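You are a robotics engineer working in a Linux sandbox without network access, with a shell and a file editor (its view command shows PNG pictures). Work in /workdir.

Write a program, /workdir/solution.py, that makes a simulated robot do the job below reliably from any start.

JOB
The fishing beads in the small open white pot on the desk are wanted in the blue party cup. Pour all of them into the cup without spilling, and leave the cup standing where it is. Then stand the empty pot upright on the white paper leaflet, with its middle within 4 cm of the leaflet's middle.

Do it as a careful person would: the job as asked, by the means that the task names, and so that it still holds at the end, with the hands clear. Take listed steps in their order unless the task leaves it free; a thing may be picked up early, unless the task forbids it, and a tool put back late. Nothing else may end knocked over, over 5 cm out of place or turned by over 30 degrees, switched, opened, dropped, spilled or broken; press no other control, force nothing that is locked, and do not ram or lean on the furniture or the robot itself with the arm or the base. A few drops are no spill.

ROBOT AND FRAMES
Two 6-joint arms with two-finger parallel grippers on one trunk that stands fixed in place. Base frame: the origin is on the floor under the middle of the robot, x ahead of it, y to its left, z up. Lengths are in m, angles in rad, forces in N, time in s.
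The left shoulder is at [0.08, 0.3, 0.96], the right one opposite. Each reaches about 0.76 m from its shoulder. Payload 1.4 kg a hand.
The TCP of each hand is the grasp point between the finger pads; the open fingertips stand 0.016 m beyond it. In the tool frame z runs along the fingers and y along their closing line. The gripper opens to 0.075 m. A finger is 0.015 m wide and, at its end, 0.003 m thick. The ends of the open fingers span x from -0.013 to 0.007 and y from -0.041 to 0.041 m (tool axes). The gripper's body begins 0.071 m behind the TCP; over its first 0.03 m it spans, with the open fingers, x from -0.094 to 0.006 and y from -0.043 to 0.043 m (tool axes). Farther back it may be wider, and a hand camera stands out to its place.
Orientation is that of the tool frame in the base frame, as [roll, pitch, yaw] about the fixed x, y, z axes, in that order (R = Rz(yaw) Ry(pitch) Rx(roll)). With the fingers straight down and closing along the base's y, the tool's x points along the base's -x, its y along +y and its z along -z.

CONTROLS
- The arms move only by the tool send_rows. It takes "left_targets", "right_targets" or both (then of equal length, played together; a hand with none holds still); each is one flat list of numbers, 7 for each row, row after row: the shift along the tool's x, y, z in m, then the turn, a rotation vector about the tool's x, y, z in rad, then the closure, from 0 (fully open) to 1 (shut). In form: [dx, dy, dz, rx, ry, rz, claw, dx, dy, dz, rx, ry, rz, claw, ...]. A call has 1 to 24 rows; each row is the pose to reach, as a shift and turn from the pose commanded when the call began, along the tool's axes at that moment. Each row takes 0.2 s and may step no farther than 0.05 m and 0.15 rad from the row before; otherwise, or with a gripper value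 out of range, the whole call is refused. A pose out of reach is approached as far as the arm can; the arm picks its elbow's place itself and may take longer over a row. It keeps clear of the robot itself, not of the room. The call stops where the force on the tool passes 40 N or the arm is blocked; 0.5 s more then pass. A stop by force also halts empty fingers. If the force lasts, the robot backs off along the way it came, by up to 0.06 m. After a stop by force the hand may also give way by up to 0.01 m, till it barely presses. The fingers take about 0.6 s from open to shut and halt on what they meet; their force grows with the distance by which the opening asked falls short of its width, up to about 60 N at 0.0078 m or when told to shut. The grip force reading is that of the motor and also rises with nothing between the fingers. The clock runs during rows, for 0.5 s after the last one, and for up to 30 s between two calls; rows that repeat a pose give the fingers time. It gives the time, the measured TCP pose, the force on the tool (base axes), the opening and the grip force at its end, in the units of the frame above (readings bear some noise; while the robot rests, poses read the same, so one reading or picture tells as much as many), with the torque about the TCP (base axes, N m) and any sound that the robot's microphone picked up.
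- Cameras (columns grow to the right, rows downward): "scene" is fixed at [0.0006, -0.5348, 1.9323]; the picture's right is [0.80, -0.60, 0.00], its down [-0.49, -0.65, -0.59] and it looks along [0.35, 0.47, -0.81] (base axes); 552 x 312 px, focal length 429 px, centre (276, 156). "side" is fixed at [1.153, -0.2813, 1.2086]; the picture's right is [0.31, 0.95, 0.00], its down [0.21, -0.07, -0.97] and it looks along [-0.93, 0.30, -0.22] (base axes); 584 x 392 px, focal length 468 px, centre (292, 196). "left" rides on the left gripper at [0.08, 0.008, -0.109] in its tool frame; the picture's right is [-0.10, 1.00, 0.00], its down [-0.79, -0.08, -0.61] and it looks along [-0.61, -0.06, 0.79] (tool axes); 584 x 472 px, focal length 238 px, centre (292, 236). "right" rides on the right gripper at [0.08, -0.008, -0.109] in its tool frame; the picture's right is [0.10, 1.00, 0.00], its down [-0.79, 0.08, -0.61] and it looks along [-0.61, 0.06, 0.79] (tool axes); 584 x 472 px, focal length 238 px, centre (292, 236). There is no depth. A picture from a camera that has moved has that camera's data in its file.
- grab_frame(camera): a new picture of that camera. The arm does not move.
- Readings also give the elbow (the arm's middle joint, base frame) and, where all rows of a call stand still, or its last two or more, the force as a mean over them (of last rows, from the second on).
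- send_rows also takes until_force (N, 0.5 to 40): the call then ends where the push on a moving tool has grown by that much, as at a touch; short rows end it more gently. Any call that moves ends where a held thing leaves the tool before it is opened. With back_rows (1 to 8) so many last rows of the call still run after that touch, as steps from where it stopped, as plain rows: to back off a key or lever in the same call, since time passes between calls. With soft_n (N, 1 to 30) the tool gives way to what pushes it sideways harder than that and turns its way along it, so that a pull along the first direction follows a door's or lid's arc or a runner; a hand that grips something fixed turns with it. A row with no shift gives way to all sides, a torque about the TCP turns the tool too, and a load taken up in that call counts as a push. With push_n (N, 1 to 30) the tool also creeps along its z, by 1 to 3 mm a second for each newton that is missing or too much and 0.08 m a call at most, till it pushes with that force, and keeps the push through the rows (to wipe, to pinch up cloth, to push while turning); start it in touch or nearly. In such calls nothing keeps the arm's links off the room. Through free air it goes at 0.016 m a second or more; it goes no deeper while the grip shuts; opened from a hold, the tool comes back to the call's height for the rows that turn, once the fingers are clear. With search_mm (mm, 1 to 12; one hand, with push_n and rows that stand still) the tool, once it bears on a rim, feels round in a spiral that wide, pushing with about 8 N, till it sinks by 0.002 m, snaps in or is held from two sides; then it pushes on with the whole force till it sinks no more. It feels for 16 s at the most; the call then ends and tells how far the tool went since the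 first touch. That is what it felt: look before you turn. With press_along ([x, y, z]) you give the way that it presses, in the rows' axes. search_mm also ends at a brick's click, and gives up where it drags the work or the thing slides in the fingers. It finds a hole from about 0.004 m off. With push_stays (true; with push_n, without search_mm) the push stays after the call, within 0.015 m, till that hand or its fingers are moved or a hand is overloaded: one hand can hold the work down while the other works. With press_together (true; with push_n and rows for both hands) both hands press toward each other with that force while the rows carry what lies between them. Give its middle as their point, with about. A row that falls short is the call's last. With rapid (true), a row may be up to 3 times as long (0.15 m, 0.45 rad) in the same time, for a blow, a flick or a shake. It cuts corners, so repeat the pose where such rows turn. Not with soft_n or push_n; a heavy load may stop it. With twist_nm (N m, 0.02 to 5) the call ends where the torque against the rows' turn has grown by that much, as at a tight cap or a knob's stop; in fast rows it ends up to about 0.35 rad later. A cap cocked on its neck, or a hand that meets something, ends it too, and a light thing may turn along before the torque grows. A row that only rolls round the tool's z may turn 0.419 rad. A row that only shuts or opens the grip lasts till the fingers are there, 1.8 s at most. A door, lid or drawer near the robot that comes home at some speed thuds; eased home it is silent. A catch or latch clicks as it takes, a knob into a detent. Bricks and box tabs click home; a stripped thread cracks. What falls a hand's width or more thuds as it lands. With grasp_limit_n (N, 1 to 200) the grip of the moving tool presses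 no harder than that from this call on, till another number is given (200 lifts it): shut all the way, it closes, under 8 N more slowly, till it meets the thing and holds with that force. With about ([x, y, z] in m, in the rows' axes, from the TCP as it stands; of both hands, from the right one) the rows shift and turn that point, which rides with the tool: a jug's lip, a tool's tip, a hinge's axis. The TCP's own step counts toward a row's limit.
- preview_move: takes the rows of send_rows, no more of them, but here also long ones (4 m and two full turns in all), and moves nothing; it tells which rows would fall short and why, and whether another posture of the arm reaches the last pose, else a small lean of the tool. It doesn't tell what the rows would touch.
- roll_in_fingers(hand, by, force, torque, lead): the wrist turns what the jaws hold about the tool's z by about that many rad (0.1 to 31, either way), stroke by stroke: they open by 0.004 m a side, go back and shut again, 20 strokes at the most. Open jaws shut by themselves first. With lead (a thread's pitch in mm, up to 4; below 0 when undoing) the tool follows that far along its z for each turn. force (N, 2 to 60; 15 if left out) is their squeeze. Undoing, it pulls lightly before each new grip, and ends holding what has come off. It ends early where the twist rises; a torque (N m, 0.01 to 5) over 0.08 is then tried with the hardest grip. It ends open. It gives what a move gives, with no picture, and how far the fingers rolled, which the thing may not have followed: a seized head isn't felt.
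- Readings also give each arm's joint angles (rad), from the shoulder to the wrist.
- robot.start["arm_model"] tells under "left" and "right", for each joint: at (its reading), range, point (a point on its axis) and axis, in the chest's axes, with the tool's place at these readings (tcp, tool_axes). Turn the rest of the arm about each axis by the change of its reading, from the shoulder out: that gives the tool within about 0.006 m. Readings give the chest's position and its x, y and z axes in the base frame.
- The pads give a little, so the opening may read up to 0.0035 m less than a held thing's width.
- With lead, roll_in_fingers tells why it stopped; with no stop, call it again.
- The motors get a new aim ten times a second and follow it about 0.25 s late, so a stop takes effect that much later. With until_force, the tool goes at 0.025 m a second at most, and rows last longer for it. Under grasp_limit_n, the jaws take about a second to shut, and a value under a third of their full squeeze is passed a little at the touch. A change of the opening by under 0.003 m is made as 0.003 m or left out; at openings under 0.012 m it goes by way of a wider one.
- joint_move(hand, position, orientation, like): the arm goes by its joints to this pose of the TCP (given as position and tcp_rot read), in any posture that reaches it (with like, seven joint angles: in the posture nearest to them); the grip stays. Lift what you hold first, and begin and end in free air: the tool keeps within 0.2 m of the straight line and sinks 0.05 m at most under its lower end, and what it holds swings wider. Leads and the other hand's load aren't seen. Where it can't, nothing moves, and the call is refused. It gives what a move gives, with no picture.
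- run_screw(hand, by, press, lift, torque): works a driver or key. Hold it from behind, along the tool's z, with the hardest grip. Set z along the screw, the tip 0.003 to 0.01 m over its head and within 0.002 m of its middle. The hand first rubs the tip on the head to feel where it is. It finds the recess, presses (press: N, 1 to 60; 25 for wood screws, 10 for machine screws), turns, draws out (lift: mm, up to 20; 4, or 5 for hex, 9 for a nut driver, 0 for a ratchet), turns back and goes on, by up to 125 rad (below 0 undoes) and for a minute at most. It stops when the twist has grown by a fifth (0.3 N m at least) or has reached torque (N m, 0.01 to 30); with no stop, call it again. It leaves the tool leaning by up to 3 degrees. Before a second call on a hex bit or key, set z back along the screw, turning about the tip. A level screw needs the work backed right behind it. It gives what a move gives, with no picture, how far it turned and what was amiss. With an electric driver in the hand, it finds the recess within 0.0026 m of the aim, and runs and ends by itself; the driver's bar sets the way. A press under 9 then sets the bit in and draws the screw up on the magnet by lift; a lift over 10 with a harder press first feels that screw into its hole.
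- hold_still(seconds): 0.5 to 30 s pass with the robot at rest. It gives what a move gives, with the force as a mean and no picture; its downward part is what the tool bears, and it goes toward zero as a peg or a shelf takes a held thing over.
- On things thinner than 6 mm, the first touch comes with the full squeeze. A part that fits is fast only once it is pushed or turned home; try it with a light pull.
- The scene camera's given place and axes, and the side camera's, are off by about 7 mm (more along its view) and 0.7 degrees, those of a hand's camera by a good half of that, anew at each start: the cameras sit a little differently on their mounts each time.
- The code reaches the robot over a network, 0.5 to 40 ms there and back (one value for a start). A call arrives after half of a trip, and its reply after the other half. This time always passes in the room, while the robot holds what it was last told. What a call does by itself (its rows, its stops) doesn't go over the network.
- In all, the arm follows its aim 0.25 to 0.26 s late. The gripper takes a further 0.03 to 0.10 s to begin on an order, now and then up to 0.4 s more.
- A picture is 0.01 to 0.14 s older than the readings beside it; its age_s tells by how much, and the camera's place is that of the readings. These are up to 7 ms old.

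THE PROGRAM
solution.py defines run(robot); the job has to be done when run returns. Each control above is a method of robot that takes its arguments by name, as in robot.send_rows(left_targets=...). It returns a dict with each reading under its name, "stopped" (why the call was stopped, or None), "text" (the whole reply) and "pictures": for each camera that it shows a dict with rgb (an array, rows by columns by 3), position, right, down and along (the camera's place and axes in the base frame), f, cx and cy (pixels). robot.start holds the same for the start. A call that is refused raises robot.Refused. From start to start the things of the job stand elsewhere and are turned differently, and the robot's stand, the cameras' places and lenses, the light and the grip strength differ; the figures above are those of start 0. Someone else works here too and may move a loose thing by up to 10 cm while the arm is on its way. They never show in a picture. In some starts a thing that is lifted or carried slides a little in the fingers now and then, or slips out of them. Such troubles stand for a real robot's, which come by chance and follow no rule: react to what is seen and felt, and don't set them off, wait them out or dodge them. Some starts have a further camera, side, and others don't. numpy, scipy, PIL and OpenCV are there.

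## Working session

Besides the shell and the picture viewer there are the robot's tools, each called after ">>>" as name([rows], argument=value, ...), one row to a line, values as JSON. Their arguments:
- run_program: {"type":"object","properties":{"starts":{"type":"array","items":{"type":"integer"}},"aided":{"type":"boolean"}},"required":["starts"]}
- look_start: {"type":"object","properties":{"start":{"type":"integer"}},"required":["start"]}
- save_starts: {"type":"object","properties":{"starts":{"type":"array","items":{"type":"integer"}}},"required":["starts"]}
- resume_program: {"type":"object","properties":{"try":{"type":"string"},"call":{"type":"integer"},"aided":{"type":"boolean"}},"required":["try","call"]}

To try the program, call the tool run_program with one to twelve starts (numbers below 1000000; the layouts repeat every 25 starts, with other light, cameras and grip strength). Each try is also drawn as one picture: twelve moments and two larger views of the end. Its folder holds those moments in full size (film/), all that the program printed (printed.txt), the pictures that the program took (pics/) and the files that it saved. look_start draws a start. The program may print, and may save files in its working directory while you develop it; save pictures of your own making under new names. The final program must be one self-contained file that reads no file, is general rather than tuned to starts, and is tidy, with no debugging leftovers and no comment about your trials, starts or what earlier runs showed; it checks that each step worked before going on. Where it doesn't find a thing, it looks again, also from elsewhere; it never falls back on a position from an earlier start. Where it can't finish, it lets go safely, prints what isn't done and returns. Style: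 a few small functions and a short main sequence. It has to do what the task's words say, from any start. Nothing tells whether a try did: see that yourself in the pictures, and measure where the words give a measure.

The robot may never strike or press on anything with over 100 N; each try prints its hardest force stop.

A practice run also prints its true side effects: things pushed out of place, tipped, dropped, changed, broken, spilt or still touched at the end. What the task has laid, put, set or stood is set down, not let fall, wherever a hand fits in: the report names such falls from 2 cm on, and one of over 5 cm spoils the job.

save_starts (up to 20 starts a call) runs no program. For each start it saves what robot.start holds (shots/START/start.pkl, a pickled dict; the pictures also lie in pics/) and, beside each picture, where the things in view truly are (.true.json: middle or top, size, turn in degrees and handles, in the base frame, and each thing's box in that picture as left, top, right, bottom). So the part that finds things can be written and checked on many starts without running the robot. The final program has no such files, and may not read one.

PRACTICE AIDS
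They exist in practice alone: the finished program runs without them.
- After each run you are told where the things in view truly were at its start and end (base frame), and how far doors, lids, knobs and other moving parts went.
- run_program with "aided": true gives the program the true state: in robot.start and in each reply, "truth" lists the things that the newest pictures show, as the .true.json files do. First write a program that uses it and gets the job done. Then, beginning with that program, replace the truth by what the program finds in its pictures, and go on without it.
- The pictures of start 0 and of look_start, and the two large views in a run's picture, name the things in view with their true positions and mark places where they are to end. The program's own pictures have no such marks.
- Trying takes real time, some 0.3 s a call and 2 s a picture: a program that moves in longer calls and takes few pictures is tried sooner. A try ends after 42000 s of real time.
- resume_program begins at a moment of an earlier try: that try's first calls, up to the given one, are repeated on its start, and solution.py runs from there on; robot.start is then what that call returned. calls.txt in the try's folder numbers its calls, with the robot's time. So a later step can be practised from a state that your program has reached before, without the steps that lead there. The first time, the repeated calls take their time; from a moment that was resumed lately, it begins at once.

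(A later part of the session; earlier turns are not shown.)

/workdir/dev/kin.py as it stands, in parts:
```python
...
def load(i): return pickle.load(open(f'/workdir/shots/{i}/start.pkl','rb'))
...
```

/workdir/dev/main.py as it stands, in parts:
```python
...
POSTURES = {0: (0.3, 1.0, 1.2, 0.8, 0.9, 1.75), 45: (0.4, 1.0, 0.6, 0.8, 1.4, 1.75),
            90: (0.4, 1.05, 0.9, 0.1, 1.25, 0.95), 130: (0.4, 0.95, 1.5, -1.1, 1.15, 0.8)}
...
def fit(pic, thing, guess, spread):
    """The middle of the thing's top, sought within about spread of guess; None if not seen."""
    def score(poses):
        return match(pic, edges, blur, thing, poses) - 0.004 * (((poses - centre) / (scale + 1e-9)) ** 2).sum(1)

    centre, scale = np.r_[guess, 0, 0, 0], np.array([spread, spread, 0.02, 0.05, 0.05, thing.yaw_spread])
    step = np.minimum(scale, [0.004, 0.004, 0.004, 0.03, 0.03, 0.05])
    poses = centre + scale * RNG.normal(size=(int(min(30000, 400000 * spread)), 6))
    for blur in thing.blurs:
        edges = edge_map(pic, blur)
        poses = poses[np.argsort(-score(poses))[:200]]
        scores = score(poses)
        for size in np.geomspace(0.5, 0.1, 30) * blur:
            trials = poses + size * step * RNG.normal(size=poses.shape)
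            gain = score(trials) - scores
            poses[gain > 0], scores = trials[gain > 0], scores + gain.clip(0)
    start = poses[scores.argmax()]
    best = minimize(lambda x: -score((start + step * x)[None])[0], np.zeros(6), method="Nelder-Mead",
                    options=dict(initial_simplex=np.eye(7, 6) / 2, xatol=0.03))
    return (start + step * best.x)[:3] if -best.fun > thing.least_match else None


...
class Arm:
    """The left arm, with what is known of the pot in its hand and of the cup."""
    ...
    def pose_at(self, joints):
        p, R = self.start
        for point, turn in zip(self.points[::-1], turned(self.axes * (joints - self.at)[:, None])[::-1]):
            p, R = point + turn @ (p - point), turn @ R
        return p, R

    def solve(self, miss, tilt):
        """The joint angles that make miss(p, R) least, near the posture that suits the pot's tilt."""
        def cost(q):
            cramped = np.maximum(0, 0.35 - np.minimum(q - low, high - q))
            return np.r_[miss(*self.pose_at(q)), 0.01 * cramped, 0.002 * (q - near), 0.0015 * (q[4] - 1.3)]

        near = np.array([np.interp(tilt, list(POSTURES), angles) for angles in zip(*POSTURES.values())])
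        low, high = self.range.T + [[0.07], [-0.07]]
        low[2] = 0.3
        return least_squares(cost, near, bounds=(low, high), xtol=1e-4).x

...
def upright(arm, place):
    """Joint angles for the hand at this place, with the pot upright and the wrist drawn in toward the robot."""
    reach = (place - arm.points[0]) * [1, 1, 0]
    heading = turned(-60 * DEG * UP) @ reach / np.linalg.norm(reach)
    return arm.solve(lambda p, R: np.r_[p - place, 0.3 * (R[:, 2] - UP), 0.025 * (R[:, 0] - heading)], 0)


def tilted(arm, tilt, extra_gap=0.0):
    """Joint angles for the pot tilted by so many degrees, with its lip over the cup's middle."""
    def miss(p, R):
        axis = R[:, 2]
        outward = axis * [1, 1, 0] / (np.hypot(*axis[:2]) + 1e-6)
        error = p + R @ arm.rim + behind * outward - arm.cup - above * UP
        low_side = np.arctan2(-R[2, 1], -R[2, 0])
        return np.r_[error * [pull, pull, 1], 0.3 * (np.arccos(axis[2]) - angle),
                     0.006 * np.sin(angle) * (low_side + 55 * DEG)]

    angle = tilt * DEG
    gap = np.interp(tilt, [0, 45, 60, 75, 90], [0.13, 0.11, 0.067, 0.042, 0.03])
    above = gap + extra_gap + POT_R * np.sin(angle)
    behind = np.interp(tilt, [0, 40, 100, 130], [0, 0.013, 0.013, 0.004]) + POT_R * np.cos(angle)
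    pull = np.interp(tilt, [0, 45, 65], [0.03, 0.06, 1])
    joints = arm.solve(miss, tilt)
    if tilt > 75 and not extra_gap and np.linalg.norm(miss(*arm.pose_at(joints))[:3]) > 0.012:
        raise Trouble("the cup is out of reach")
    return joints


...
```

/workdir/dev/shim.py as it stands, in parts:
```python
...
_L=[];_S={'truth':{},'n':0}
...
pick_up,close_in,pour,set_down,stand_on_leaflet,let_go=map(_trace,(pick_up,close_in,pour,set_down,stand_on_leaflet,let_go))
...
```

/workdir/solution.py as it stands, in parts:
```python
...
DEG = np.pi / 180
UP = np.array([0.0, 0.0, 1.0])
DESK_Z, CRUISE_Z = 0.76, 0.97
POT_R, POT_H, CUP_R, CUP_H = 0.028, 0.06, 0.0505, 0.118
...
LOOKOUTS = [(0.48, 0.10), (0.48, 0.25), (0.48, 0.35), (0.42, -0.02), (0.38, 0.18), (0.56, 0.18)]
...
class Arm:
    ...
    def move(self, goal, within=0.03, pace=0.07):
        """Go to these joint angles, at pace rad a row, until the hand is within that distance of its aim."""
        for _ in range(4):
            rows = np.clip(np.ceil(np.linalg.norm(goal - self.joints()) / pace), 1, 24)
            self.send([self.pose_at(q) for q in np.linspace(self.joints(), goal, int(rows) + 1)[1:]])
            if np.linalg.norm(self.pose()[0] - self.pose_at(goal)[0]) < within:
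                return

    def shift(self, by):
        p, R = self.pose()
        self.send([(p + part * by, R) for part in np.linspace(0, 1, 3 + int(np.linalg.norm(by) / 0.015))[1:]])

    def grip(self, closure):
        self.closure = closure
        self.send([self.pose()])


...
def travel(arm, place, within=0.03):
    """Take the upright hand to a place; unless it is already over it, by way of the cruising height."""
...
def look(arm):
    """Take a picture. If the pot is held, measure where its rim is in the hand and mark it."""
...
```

>>> run_program(starts=[215,219], aided=true)

```text
start 215: the program ran to its end; ended at 97 s after 68 calls; force stops 0; side effects: none; picture: runs/016_start215/film.png
truly, at the start (base frame, m): bead pot middle [0.412, -0.023, 0.79], turned 153.0 degrees; blue party cup middle [0.629, -0.021, 0.822], turned -45.0 degrees; reel leaflet middle [0.541, 0.081, 0.761], turned -45.0 degrees; humidity dial middle [0.359, 0.433, 0.798], turned to 0.0 degrees (shut 0.0, open 180.0); tan stone middle [0.639, -0.152, 0.778], turned -25.0 degrees; control key middle [0.684, -0.182, 0.783], slid to -0.0 (shut 0.0, open 0.003); silver swivel middle [0.67, 0.14, 0.813], turned -66.0 degrees; alt key middle [0.709, -0.207, 0.783], slid to -0.0 (shut 0.0, open 0.003); left shift key middle [0.701, -0.168, 0.783], slid to -0.0 (shut 0.0, open 0.003); clear swivel box lid middle [0.704, 0.146, 0.827], turned to -0.0 degrees (shut 0.0, open 110.0); z key middle [0.723, -0.19, 0.783], slid to -0.0 (shut 0.0, open 0.003); clear swivel box middle [0.707, 0.149, 0.816], turned -51.0 degrees; black reel case lid middle [0.703, 0.134, 0.805], turned to -0.0 degrees (shut 0.0, open 110.0); x key middle [0.736, -0.203,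 0.783], slid to -0.0 (shut 0.0, open 0.003); black reel case middle [0.705, 0.137, 0.781], turned -41.0 degrees; a key middle [0.733, -0.171, 0.783], slid to -0.0 (shut 0.0, open 0.003)
truly, at the end (base frame, m): bead pot middle [0.534, 0.069, 0.791], turned 166.0 degrees; blue party cup middle [0.629, -0.021, 0.822], turned -45.0 degrees; reel leaflet middle [0.541, 0.081, 0.761], turned -45.0 degrees; humidity dial middle [0.359, 0.433, 0.798], turned to 0.0 degrees (shut 0.0, open 180.0); silver swivel middle [0.67, 0.14, 0.813], turned -66.0 degrees; silver swivel middle [0.688, 0.154, 0.813], turned -65.0 degrees; clear swivel box lid middle [0.704, 0.146, 0.827], turned to -0.0 degrees (shut 0.0, open 110.0); silver swivel middle [0.706, 0.171, 0.812], turned -42.0 degrees; tan stone middle [0.639, -0.152, 0.778], turned -25.0 degrees; silver swivel middle [0.719, 0.184, 0.812], turned -49.0 degrees; clear swivel box middle [0.707, 0.149, 0.816], turned -51.0 degrees; gold swivel middle [0.693, 0.111, 0.813], turned -46.0 degrees; black reel case lid middle [0.703, 0.134, 0.805], turned to -0.0 degrees (shut 0.0, open 110.0); gold swivel middle [0.713, 0.127, 0.813], turned -50.0 degrees; gold swivel middle [0.728, 0.142, 0.813], turned -54.0 degrees; control key middle [0.684, -0.182, 0.783], slid to -0.0 (shut 0.0, open 0.003)
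truly, parts that move: humidity dial turns from 0 (shut) to 180 (open) degrees: 0 at the start, 0 to 0 on the way, 0 at the end; control key slides from 0 (shut) to 3 (open) mm: -0 at the start, -0 to -0 on the way, -0 at the end; alt key slides from 0 (shut) to 3 (open) mm: -0 at the start, -0 to -0 on the way, -0 at the end; left shift key slides from 0 (shut) to 3 (open) mm: -0 at the start, -0 to -0 on the way, -0 at the end; clear swivel box lid turns from 0 (shut) to 110 (open) degrees: -0 at the start, -0 to -0 on the way, -0 at the end; z key slides from 0 (shut) to 3 (open) mm: -0 at the start, -0 to -0 on the way, -0 at the end; black reel case lid turns from 0 (shut) to 110 (open) degrees: -0 at the start, -0 to -0 on the way, -0 at the end; x key slides from 0 (shut) to 3 (open) mm: -0 at the start, -0 to -0 on the way, -0 at the end
Done.

start 219: the program ran to its end; ended at 100 s after 70 calls; force stops 0; side effects: none; picture: runs/016_start219/film.png
truly, at the start (base frame, m): bead pot middle [0.445, -0.033, 0.79], turned -98.0 degrees; blue party cup middle [0.585, -0.047, 0.822], turned -50.0 degrees; reel leaflet middle [0.541, 0.081, 0.761], turned -45.0 degrees; humidity dial middle [0.359, 0.433, 0.798], turned to 0.0 degrees (shut 0.0, open 180.0); tan stone middle [0.639, -0.152, 0.778], turned -25.0 degrees; silver swivel middle [0.67, 0.14, 0.813], turned -66.0 degrees; control key middle [0.684, -0.182, 0.783], slid to -0.0 (shut 0.0, open 0.003); alt key middle [0.709, -0.207, 0.783], slid to -0.0 (shut 0.0, open 0.003); silver swivel middle [0.706, 0.171, 0.812], turned -42.0 degrees; clear swivel box lid middle [0.704, 0.146, 0.827], turned to -0.0 degrees (shut 0.0, open 110.0); silver swivel middle [0.719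, 0.184, 0.812], turned -49.0 degrees; clear swivel box middle [0.707, 0.149, 0.816], turned -51.0 degrees; black reel case lid middle [0.703, 0.134, 0.805], turned to -0.0 degrees (shut 0.0, open 110.0); gold swivel middle [0.693, 0.111, 0.813], turned -46.0 degrees; z key middle [0.723, -0.19, 0.783], slid to -0.0 (shut 0.0, open 0.003); black reel case middle [0.705, 0.137, 0.781], turned -41.0 degrees
truly, at the end (base frame, m): bead pot middle [0.534, 0.078, 0.791], turned -87.0 degrees; blue party cup middle [0.585, -0.047, 0.822], turned -50.0 degrees; reel leaflet middle [0.541, 0.081, 0.761], turned -45.0 degrees; silver swivel middle [0.67, 0.14, 0.813], turned -66.0 degrees; humidity dial middle [0.359, 0.433, 0.798], turned to 0.0 degrees (shut 0.0, open 180.0); silver swivel middle [0.688, 0.154, 0.813], turned -65.0 degrees; clear swivel box lid middle [0.704, 0.146, 0.827], turned to -0.0 degrees (shut 0.0, open 110.0); silver swivel middle [0.706, 0.171, 0.812], turned -42.0 degrees; silver swivel middle [0.719, 0.184, 0.812], turned -49.0 degrees; clear swivel box middle [0.707, 0.149, 0.816], turned -51.0 degrees; gold swivel middle [0.693, 0.111, 0.813], turned -46.0 degrees; black reel case lid middle [0.703, 0.134, 0.805], turned to -0.0 degrees (shut 0.0, open 110.0); tan stone middle [0.639, -0.152, 0.778], turned -25.0 degrees; gold swivel middle [0.713, 0.127, 0.813], turned -50.0 degrees; gold swivel middle [0.728, 0.142, 0.813], turned -54.0 degrees; black reel case middle [0.705, 0.137, 0.781], turned -41.0 degrees
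truly, parts that move: humidity dial turns from 0 (shut) to 180 (open) degrees: 0 at the start, 0 to 0 on the way, 0 at the end; control key slides from 0 (shut) to 3 (open) mm: -0 at the start, -0 to -0 on the way, -0 at the end; alt key slides from 0 (shut) to 3 (open) mm: -0 at the start, -0 to -0 on the way, -0 at the end; clear swivel box lid turns from 0 (shut) to 110 (open) degrees: -0 at the start, -0 to -0 on the way, -0 at the end; black reel case lid turns from 0 (shut) to 110 (open) degrees: -0 at the start, -0 to -0 on the way, -0 at the end; z key slides from 0 (shut) to 3 (open) mm: -0 at the start, -0 to -0 on the way, -0 at the end; x key slides from 0 (shut) to 3 (open) mm: -0 at the start, -0 to -0 on the way, -0 at the end; c key slides from 0 (shut) to 3 (open) mm: -0 at the start, -0 to -0 on the way, -0 at the end
Done.
```

```bash
cd /workdir && cp dev/main.py solution.py && python3 - <<'E'
from PIL import Image, ImageDraw
import glob, os, json, numpy as np
W=200
m=Image.new('RGB',(8*W,4*W))
for i,s in enumerate([s for s in range(200,224) if s!=215]):
    fs=sorted(glob.glob(f'runs/01[34]_start{s}/pics/*_left.png'))
    a=Image.open(fs[-5]).convert('RGB').crop((210,140,370,300)).resize((W,W),Image.LANCZOS)
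    ImageDraw.Draw(a).text((4,4),f'{s}',fill=(255,0,0))
    m.paste(a,((i%8)*W,(i//8)*W))
for i,(f,box) in enumerate([('031',(340,40,460,160)),('034',(410,0,530,120)),('037',(230,150,350,270)),('028',(290,140,410,260))]):
    a=Image.open(f'runs/014_start215/pics/{f}_left.png').convert('RGB').crop(box).resize((W,W),Image.LANCZOS)
    m.paste(a,(i*W,3*W))
m.save('dev/fill76.png')
E
```

```text
(no output)
```

View /workdir/dev/fill76.png

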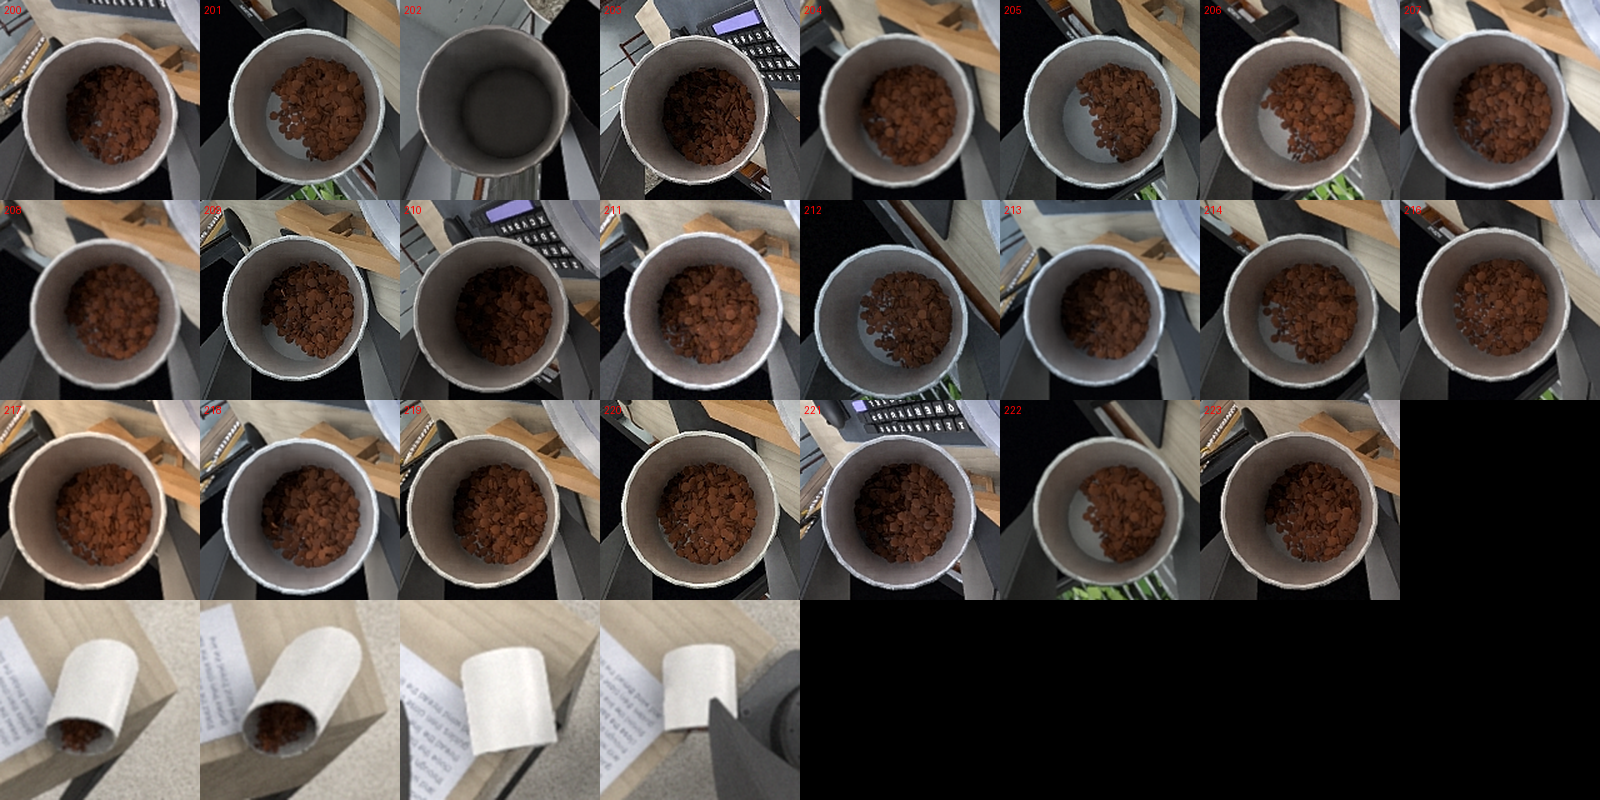

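```bash
cd /workdir && python3 - <<'E'
from PIL import Image, ImageDraw
import glob, os, json, numpy as np
fs=sorted(glob.glob('runs/013_start202/pics/*_left.png'))[-6:]
m=Image.new('RGB',(3*438,2*354))
for i,f in enumerate(fs):
    a=Image.open(f).convert('RGB').resize((438,354)); ImageDraw.Draw(a).text((4,4),f[-12:],fill=(255,0,0)); m.paste(a,((i%3)*438,(i//3)*354))
m.save('dev/s202.png')
E
cat dev/f9.py; cat dev/camclear.py | head -50; python3 - <<'E'
import pickle,numpy as np
np.set_printoptions(precision=3,suppress=True)
s=pickle.load(open('/workdir/shots/0/start.pkl','rb'))
m=s['arm_model']['left']
for k in m: print(k,np.array(m[k]))
E
```

```text
import kin,numpy as np,main as M,itertools
from scipy.spatial.transform import Rotation as Rot
worst=[]
class Fake:
    def __init__(s,i): s.start=kin.load(i)
    def send_rows(s,left_targets,**k):
        r=np.r_[np.zeros((1,7)),np.reshape(left_targets,(-1,7))];R=Rot.from_rotvec(r[:,3:6])
        worst.append((np.linalg.norm(np.diff(r[:,:3],axis=0),axis=1).max(),(R[1:]*R[:-1].inv()).magnitude().max(),len(r)-1,tag))
        return None
def go(A,q,**k):
    def send(poses):
        try:M.Arm.send(A,poses)
        except TypeError:pass
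        p,R=A.pose_at(q);J=np.zeros(7);J[A.used]=q
        A.reading={'left_position':p,'left_tcp_rot':Rot.from_matrix(R@M.HAND.T).as_euler('xyz'),'left_joint angles':J,'stopped':None}
    A.send=send;A.move(q,**k)
rng=np.random.default_rng(1)
for i in range(25):
    A=M.Arm(Fake(i));T=kin.truth(i);A.rim=np.array([0,0,.026]);tag='start'
    go(A,M.upright(A,np.r_[A.pose()[0][:2],.97]))
    P=[np.array(T[n]['centre'][:2])+rng.uniform(-.07,.07,2) for n in('bead pot','reel leaflet')]+M.LOOKOUTS
    for k in range(12):
        tag='upright';x=P[rng.integers(len(P))];go(A,M.upright(A,np.r_[x,.97]))
        if k%3==0:
            for z in(.84,.79,.97):go(A,M.upright(A,np.r_[x,z]))
        if k%4==0:
            A.cup=np.array(T['blue party cup']['centre'])+np.r_[rng.uniform(-.07,.04,2),.059];tag='pour'
            try:
                go(A,M.tilted(A,25))
                for t in(45,58,68,76):go(A,M.tilted(A,t),pace=.06)
                for t in range(80,129,4):go(A,M.tilted(A,t),pace=.03)
                for t in(120,135):go(A,M.tilted(A,t))
                for t in(115,95,75,50,25):go(A,M.tilted(A,t,.025))
            except M.Trouble as e:print(i,A.cup,e)
for k in range(3):print(max(worst,key=lambda w:w[k]))
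import glob,sys,numpy as np,re,json
for d in sorted(sum([glob.glob(f'/workdir/runs/{p}*') for p in sys.argv[1:]],[])):
    L=open(d+'/log.txt').read();t=L[L.rfind('tilt 128'):]
    m=re.search(r'pic(\d+) fit pot (\S+ \S+ \S+) q(\S+)',t);n=int(m[1])
    cup=np.array(re.search(r'cup\[([-\d ]+)\]',t)[1].split(),int)/1000
    pot=np.array(re.search(r'pot\[([-\d ]+)\]',t)[1].split(),int)/1000
    tt=re.search(r'pot\[[-\d ]+\](\d+)',t)[1]
    at=np.array(re.findall(r'at\[([-\d ]+)\]',t[:m.start()])[-1].split(),int)/1000
    f=[x for x in sorted(glob.glob(d+'/pics/*_left.json')) if '/000_' not in x]
    j=json.load(open(f[n-1]));c=np.array(j['position'])
    est=np.array(re.findall(r'fit cup \[([-\d ]+)\]',L[:L.rfind('tilt 128')])[-1].split(),int)/1000
    c2=c+pot-at
    print(d[-8:],'q',m[3],'true tilt',tt,'cam r %.0f dz %.0f'%(np.linalg.norm((c2-cup)[:2])*1000,(c2[2]-.881)*1000),'| by estimate r %.0f dz %.0f'%(np.linalg.norm((c-est)[:2])*1000,(c[2]-est[2])*1000),'pot-cup',((pot-cup-[0,0,.059])*1000).round(),'est err',((est-cup-[0,0,.059])*1000).round(),'pot-at',((pot-at)*1000).round())
at [ 0.005  0.466  0.     1.621  1.068  1.579 -0.006]
range [[-2.583  3.019]
 [-1.536  2.059]
 [ 0.     0.   ]
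 [ 0.035  3.054]
 [-1.536  1.536]
 [ 0.035  3.107]
 [-2.059  2.059]]
point [[ 0.06   0.3   -0.041]
 [ 0.08   0.3    0.   ]
 [ 0.08   0.3    0.   ]
 [ 0.199  0.299  0.236]
 [ 0.441  0.298  0.167]
 [ 0.48   0.298  0.093]
 [ 0.44   0.298  0.058]]
axis [[ 0.     0.    -1.   ]
 [ 0.005  1.     0.   ]
 [ 0.     0.     0.   ]
 [ 0.005  1.     0.   ]
 [ 0.005  1.     0.   ]
 [ 1.    -0.005 -0.013]
 [ 0.013 -0.008  1.   ]]
slides [False False False False False False False]
tcp [ 0.394  0.3   -0.073]
tool_axes [[-1.     0.011  0.013]
 [ 0.011  1.     0.008]
 [-0.013  0.008 -1.   ]]
```

View /workdir/dev/s202.png

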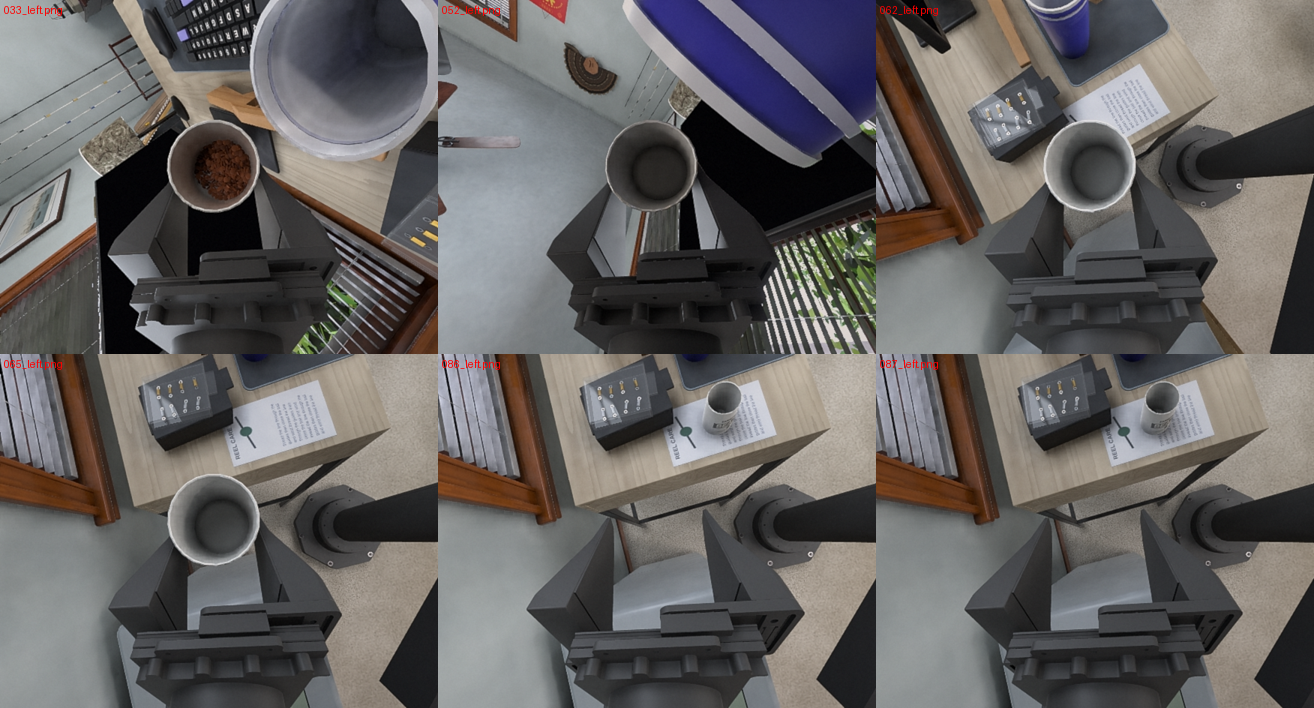

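```bash
cd /workdir/dev && cat kin.py | head -30 && python3 - <<'E'
import json
t=json.load(open('/workdir/shots/0/pics/000_scene.true.json'))
t=t if isinstance(t,list) else t.get('things',t)
for x in t:
    if 'pot' in x['name']: print(x)
E
python3 - <<'E'
import re
s=open('/workdir/dev/main.py').read()
s=s.replace('''    def solve(self, miss, tilt):
        """The joint angles that make miss(p, R) least, near the posture that suits the pot's tilt."""''','''    def solve(self, miss, near):
        """The joint angles that make miss(p, R) least, near the given ones."""''')
s=s.replace('''        near = np.array([np.interp(tilt, list(POSTURES), angles) for angles in zip(*POSTURES.values())])
''','')
s=s.replace("0.025 * (R[:, 0] - heading)], 0)","0.025 * (R[:, 0] - heading)], POSTURES[0])")
s=s.replace("arm.solve(miss, tilt)","arm.solve(miss, [np.interp(tilt, list(POSTURES), angles) for angles in zip(*POSTURES.values())])")
s=s.replace("centre, scale = np.r_[guess, 0, 0, 0], ","centre, scale = np.r_[guess, 0, 0, 0][:6], ")
s=s.replace("(start + step * best.x)[:3]","(start + step * best.x)[:len(guess)]")
open('/workdir/dev/main2.py','w').write(s)
E
cat > g1.py <<'E'
import kin,numpy as np,main2 as M
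from scipy.spatial.transform import Rotation as Rot
np.set_printoptions(precision=2,suppress=True,linewidth=200)
D=M.DEG
class Fake:
    def __init__(s,i): s.start=kin.load(i)
A=M.Arm(Fake(0))
def ik(place,heading,pitch,near,w=0.3):
    Rd=Rot.from_euler('yz',[pitch*D,heading]).as_matrix()
    miss=lambda p,R: np.r_[p-place,0.3*(R[2]-Rd[2]),w*(R[:,1]-Rd[:,1])]
    q=A.solve(miss,near); p,R=A.pose_at(q)
    return q,np.linalg.norm(p-place)*1000,np.degrees(Rot.from_matrix(R@Rd.T).magnitude())
for P in [(.40,-.02),(.47,-.06),(.55,.1)]:
  P=np.r_[P,.788];rad=np.arctan2(*(P-A.points[0])[1::-1])
  print(P)
  for m in range(0,360,30):
    out=f'm {m:3d} '
    for s in(1,-1):
        h=rad+m*D+(0 if s>0 else np.pi);near=np.array([.6,1.,1.3,.9,1.57,0.])
        q,e,r=ik(P,h,40+20*s,near);q2,e2,r2=ik(P+[0,0,.08],h,40+20*s,q)
        out+=f'| {q} e{e:3.0f} r{r:3.0f} up e{e2:3.0f} r{r2:3.0f} '
    print(out)
E
python3 g1.py
```

```text
import pickle,numpy as np,json,glob
from scipy.spatial.transform import Rotation as Rot
def rv(v): return Rot.from_rotvec(v).as_matrix()
class Arm:
    def __init__(s,start,side):
        m=start['arm_model'][side]
        s.idx=[i for i,a in enumerate(m['axis']) if np.linalg.norm(a)>.5]
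        s.at=np.array(m['at'])[s.idx]; s.rng=np.array(m['range'])[s.idx]
        s.pt=np.array(m['point'])[s.idx]+start['chest position']
        s.ax=np.array(m['axis'])[s.idx]; s.ax/=np.linalg.norm(s.ax,axis=1)[:,None]
        s.tcp=np.array(m['tcp'])+start['chest position']; s.R=np.array(m['tool_axes']).T
    def fk(s,q):
        R=np.eye(3);t=np.zeros(3);P=[];A=[]
        for p,a,d in zip(s.pt,s.ax,q-s.at):
            P.append(R@p+t);A.append(R@a)
            r=rv(a*d); t=t+R@(p-r@p); R=R@r
        return R@s.tcp+t,R@s.R,np.array(P),np.array(A)
    def ik(s,p,R,q):
        q=q.copy()
        for i in range(60):
            pp,RR,P,A=s.fk(q)
            e=np.r_[p-pp,.2*Rot.from_matrix(R@RR.T).as_rotvec()]
            if np.linalg.norm(e)<2e-4:break
            J=np.c_[np.cross(A,pp-P),.2*A].T
            d=J.T@np.linalg.solve(J@J.T+1e-4*np.eye(6),e)
            q=np.clip(q+d*min(1,.4/np.abs(d).max()),s.rng[:,0],s.rng[:,1])
        return q,np.linalg.norm(e)
def truth(i):
    T={}
    for f in glob.glob(f'/workdir/shots/{i}/pics/*.true.json'):
{'name': 'bead pot', 'centre': [0.439, 0.021, 0.79], 'size': [0.056, 0.056, 0.06], 'yaw': 78.0, 'tilt': 0, 'foot_top_z': [0.76, 0.82], 'box': [274, 178, 292, 203]}
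[ 0.4  -0.02  0.79]
m   0 | [0.37 0.83 1.43 1.   1.62 1.99] e143 r 46 up e144 r 46 | [ 0.75  1.32  0.59  1.47  1.57 -0.  ] e 39 r  7 up e 53 r 10 
m  30 | [ 0.96  0.92  1.24  1.09  1.42 -1.99] e 81 r 26 up e 81 r 26 | [0.67 1.32 0.58 1.47 1.44 0.44] e 31 r  5 up e 46 r  8 
m  60 | [ 0.78  0.98  1.12  1.17  1.29 -1.99] e 19 r  6 up e 19 r  6 | [0.59 1.34 0.54 1.47 1.31 0.86] e  7 r  1 up e 23 r  3 
m  90 | [ 0.72  0.93  1.23  1.    1.22 -1.61] e  0 r  0 up e  0 r  0 | [0.55 1.04 1.14 1.04 1.23 1.35] e  0 r  0 up e  0 r  0 
m 120 | [ 0.73  0.84  1.39  0.74  1.27 -1.05] e  0 r  0 up e  0 r  0 | [0.55 0.8  1.61 0.62 1.24 1.91] e  0 r  0 up e  0 r  0 
m 150 | [ 0.74  0.79  1.5   0.55  1.39 -0.51] e  0 r  0 up e  0 r  0 | [0.41 0.72 1.78 0.5  1.2  1.99] e 62 r 18 up e 62 r 18 
m 180 | [ 0.75  0.77  1.53  0.49  1.57 -0.  ] e  0 r  0 up e  0 r  0 | [0.22 0.63 1.98 0.38 1.15 1.99] e136 r 38 up e136 r 38 
m 210 | [0.77 0.79 1.5  0.55 1.75 0.51] e  0 r  0 up e  0 r  0 | [ 1.1   0.72  1.78  0.5   1.94 -1.99] e 62 r 18 up e 62 r 18 
m 240 | [0.78 0.84 1.39 0.74 1.88 1.05] e  0 r  0 up e  0 r  0 | [ 0.96  0.8   1.61  0.62  1.9  -1.91] e  0 r  0 up e  0 r  0 
m 270 | [0.79 0.92 1.23 1.   1.92 1.61] e  0 r  0 up e  0 r  0 | [ 0.96  1.04  1.14  1.04  1.91 -1.35] e  0 r  0 up e  0 r  0 
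m 300 | [0.73 0.98 1.12 1.17 1.85 1.99] e 19 r  6 up e 19 r  6 | [ 0.92  1.34  0.54  1.47  1.84 -0.86] e  7 r  1 up e 23 r  3 
m 330 | [0.55 0.92 1.24 1.09 1.72 1.99] e 81 r 26 up e 81 r 26 | [ 0.84  1.32  0.58  1.47  1.7  -0.44] e 31 r  5 up e 46 r  8 
[ 0.47 -0.06  0.79]
m   0 | [0.42 1.32 0.46 1.47 1.63 1.99] e130 r 50 up e135 r 50 | [0.72 1.41 0.38 1.47 1.57 0.  ] e 84 r 14 up e 93 r 16 
m  30 | [ 0.89  1.35  0.42  1.47  1.42 -1.99] e 78 r 28 up e 83 r 29 | [0.65 1.41 0.37 1.47 1.45 0.49] e 78 r 12 up e 87 r 14 
m  60 | [ 0.74  1.35  0.42  1.47  1.3  -1.99] e 27 r  7 up e 41 r  8 | [0.59 1.44 0.34 1.47 1.32 0.95] e 56 r  7 up e 66 r  9 
m  90 | [ 0.69  1.4   0.3   1.43  1.22 -1.59] e 12 r  1 up e 25 r  2 | [0.54 1.46 0.3  1.42 1.23 1.41] e 17 r  2 up e 27 r  3 
m 120 | [ 0.7   1.28  0.55  1.14  1.27 -1.05] e  0 r  0 up e  8 r  1 | [0.55 1.1  1.03 0.89 1.24 1.94] e  0 r  0 up e  0 r  0 
m 150 | [ 0.71  1.15  0.81  0.88  1.39 -0.51] e  0 r  0 up e  1 r  0 | [0.43 1.01 1.22 0.77 1.21 1.99] e 61 r 21 up e 61 r 21 
m 180 | [ 0.72  1.12  0.88  0.79  1.57 -0.  ] e  0 r  0 up e  0 r  0 | [0.29 0.91 1.42 0.66 1.18 1.99] e125 r 44 up e125 r 44 
m 210 | [0.73 1.15 0.81 0.88 1.75 0.51] e  0 r  0 up e  1 r  0 | [ 1.01  1.01  1.22  0.77  1.93 -1.99] e 61 r 21 up e 61 r 21 
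m 240 | [0.75 1.28 0.55 1.14 1.88 1.05] e  0 r  0 up e  8 r  1 | [ 0.89  1.1   1.03  0.89  1.9  -1.94] e  0 r  0 up e  0 r  0 
m 270 | [0.75 1.4  0.3  1.43 1.92 1.59] e 12 r  1 up e 25 r  2 | [ 0.9   1.46  0.3   1.42  1.91 -1.41] e 18 r  2 up e 27 r  3 
m 300 | [0.7  1.35 0.42 1.47 1.84 1.99] e 27 r  7 up e 41 r  8 | [ 0.86  1.44  0.34  1.47  1.82 -0.95] e 56 r  7 up e 66 r  9 
m 330 | [0.55 1.35 0.42 1.47 1.72 1.99] e 78 r 28 up e 83 r 29 | [ 0.79  1.41  0.37  1.47  1.69 -0.49] e 78 r 12 up e 87 r 14 
[0.55 0.1  0.79]
m   0 | [ 0.7   1.18  0.76  1.33  1.51 -1.99] e132 r 50 up e135 r 50 | [0.39 1.39 0.42 1.47 1.57 0.  ] e 74 r 12 up e 84 r 15 
m  30 | [ 0.56  1.32  0.47  1.47  1.42 -1.99] e 77 r 28 up e 81 r 28 | [0.31 1.4  0.41 1.47 1.45 0.48] e 67 r 10 up e 78 r 13 
m  60 | [ 0.41  1.32  0.46  1.47  1.3  -1.99] e 20 r  7 up e 33 r  8 | [0.25 1.42 0.38 1.47 1.32 0.93] e 45 r  6 up e 56 r  8 
m  90 | [ 0.36  1.33  0.44  1.38  1.22 -1.6 ] e  2 r  0 up e 15 r  2 | [0.2  1.45 0.31 1.43 1.23 1.39] e  6 r  1 up e 17 r  2 
m 120 | [ 0.36  1.14  0.82  1.01  1.27 -1.05] e  0 r  0 up e  1 r  0 | [0.21 1.02 1.18 0.82 1.24 1.94] e  0 r  0 up e  0 r  0 
m 150 | [ 0.37  1.05  1.    0.78  1.39 -0.51] e  0 r  0 up e  0 r  0 | [0.08 0.94 1.36 0.7  1.21 1.99] e 62 r 20 up e 62 r 20 
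m 180 | [ 0.39  1.03  1.06  0.71  1.57 -0.  ] e  0 r  0 up e  0 r  0 | [ 0.83  0.85  1.55  0.6   1.97 -1.99] e127 r 43 up e127 r 43 
m 210 | [0.4  1.05 1.   0.78 1.75 0.51] e  0 r  0 up e  0 r  0 | [ 0.69  0.94  1.36  0.7   1.93 -1.99] e 62 r 20 up e 62 r 20 
m 240 | [0.41 1.14 0.83 1.01 1.88 1.05] e  0 r  0 up e  1 r  0 | [ 0.56  1.02  1.18  0.82  1.9  -1.94] e  0 r  0 up e  0 r  0 
m 270 | [0.42 1.33 0.45 1.38 1.92 1.6 ] e  1 r  0 up e 15 r  2 | [ 0.57  1.45  0.31  1.43  1.91 -1.39] e  6 r  1 up e 17 r  2 
m 300 | [0.37 1.32 0.46 1.47 1.84 1.99] e 20 r  7 up e 33 r  8 | [ 0.53  1.42  0.38  1.47  1.82 -0.93] e 45 r  6 up e 56 r  8 
m 330 | [0.21 1.32 0.47 1.47 1.72 1.99] e 77 r 28 up e 81 r 28 | [ 0.46  1.4   0.41  1.47  1.69 -0.48] e 67 r 10 up e 78 r 13 
```

```bash
cd /workdir/dev && cat > lay.py <<'E'


# ======== dev: lay the pot on its side to make test states
def _stoop(arm,place,yaw,pitch,near=None):
    want=Rotation.from_euler('yz',[pitch*DEG,yaw]).as_matrix()
    return arm.solve(lambda p,R:np.r_[p-place,0.3*(R[2]-want[2]),0.1*(R[:,1]-want[:,1])],[.6,1.,1.3,.9,1.57,0.] if near is None else near)
def _lay(arm,xy,m,pitch=72):
    place=np.r_[xy,arm.taken_from[2]-POT_H+0.036]
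    yaw=np.arctan2(*(place-arm.points[0])[1::-1])+m*DEG
    arm.move(_stoop(arm,place+.12*UP,yaw,55))
    arm.move(_stoop(arm,place+.04*UP,yaw,pitch),.008)
    arm.move(_stoop(arm,place+.002*UP,yaw,pitch),.004)
    arm.rim=None;arm.grip(0.);arm.shift(.1*UP)
    _L.append(f'LAID yaw {np.degrees(yaw):.0f}')
    return place,yaw
E
cat > t_lay.py <<'E'
def _run(robot):
    arm=Arm(robot);let_go(arm);pick_up(arm)
    import zlib
    m={0:130,1:190,2:250}[int(round(arm.taken_from[0]*1000))%3]
    place,yaw=_lay(arm,arm.taken_from[:2]+[.015,.02],m)
    let_go(arm)
    for x,y in LOOKOUTS+[(.3,0.05),(.32,-.1)]:
        travel(arm,np.array([x,y,CRUISE_Z]));look(arm)
    for h in(.17,.12,.07,.04):
        arm.move(_stoop(arm,place+h*UP,yaw,65),.008);look(arm)
    print(m,_S['truth']['bead pot'])
E
cat main2.py shim.py lay.py t_lay.py > ../solution.py
```

```text
(no output)
```

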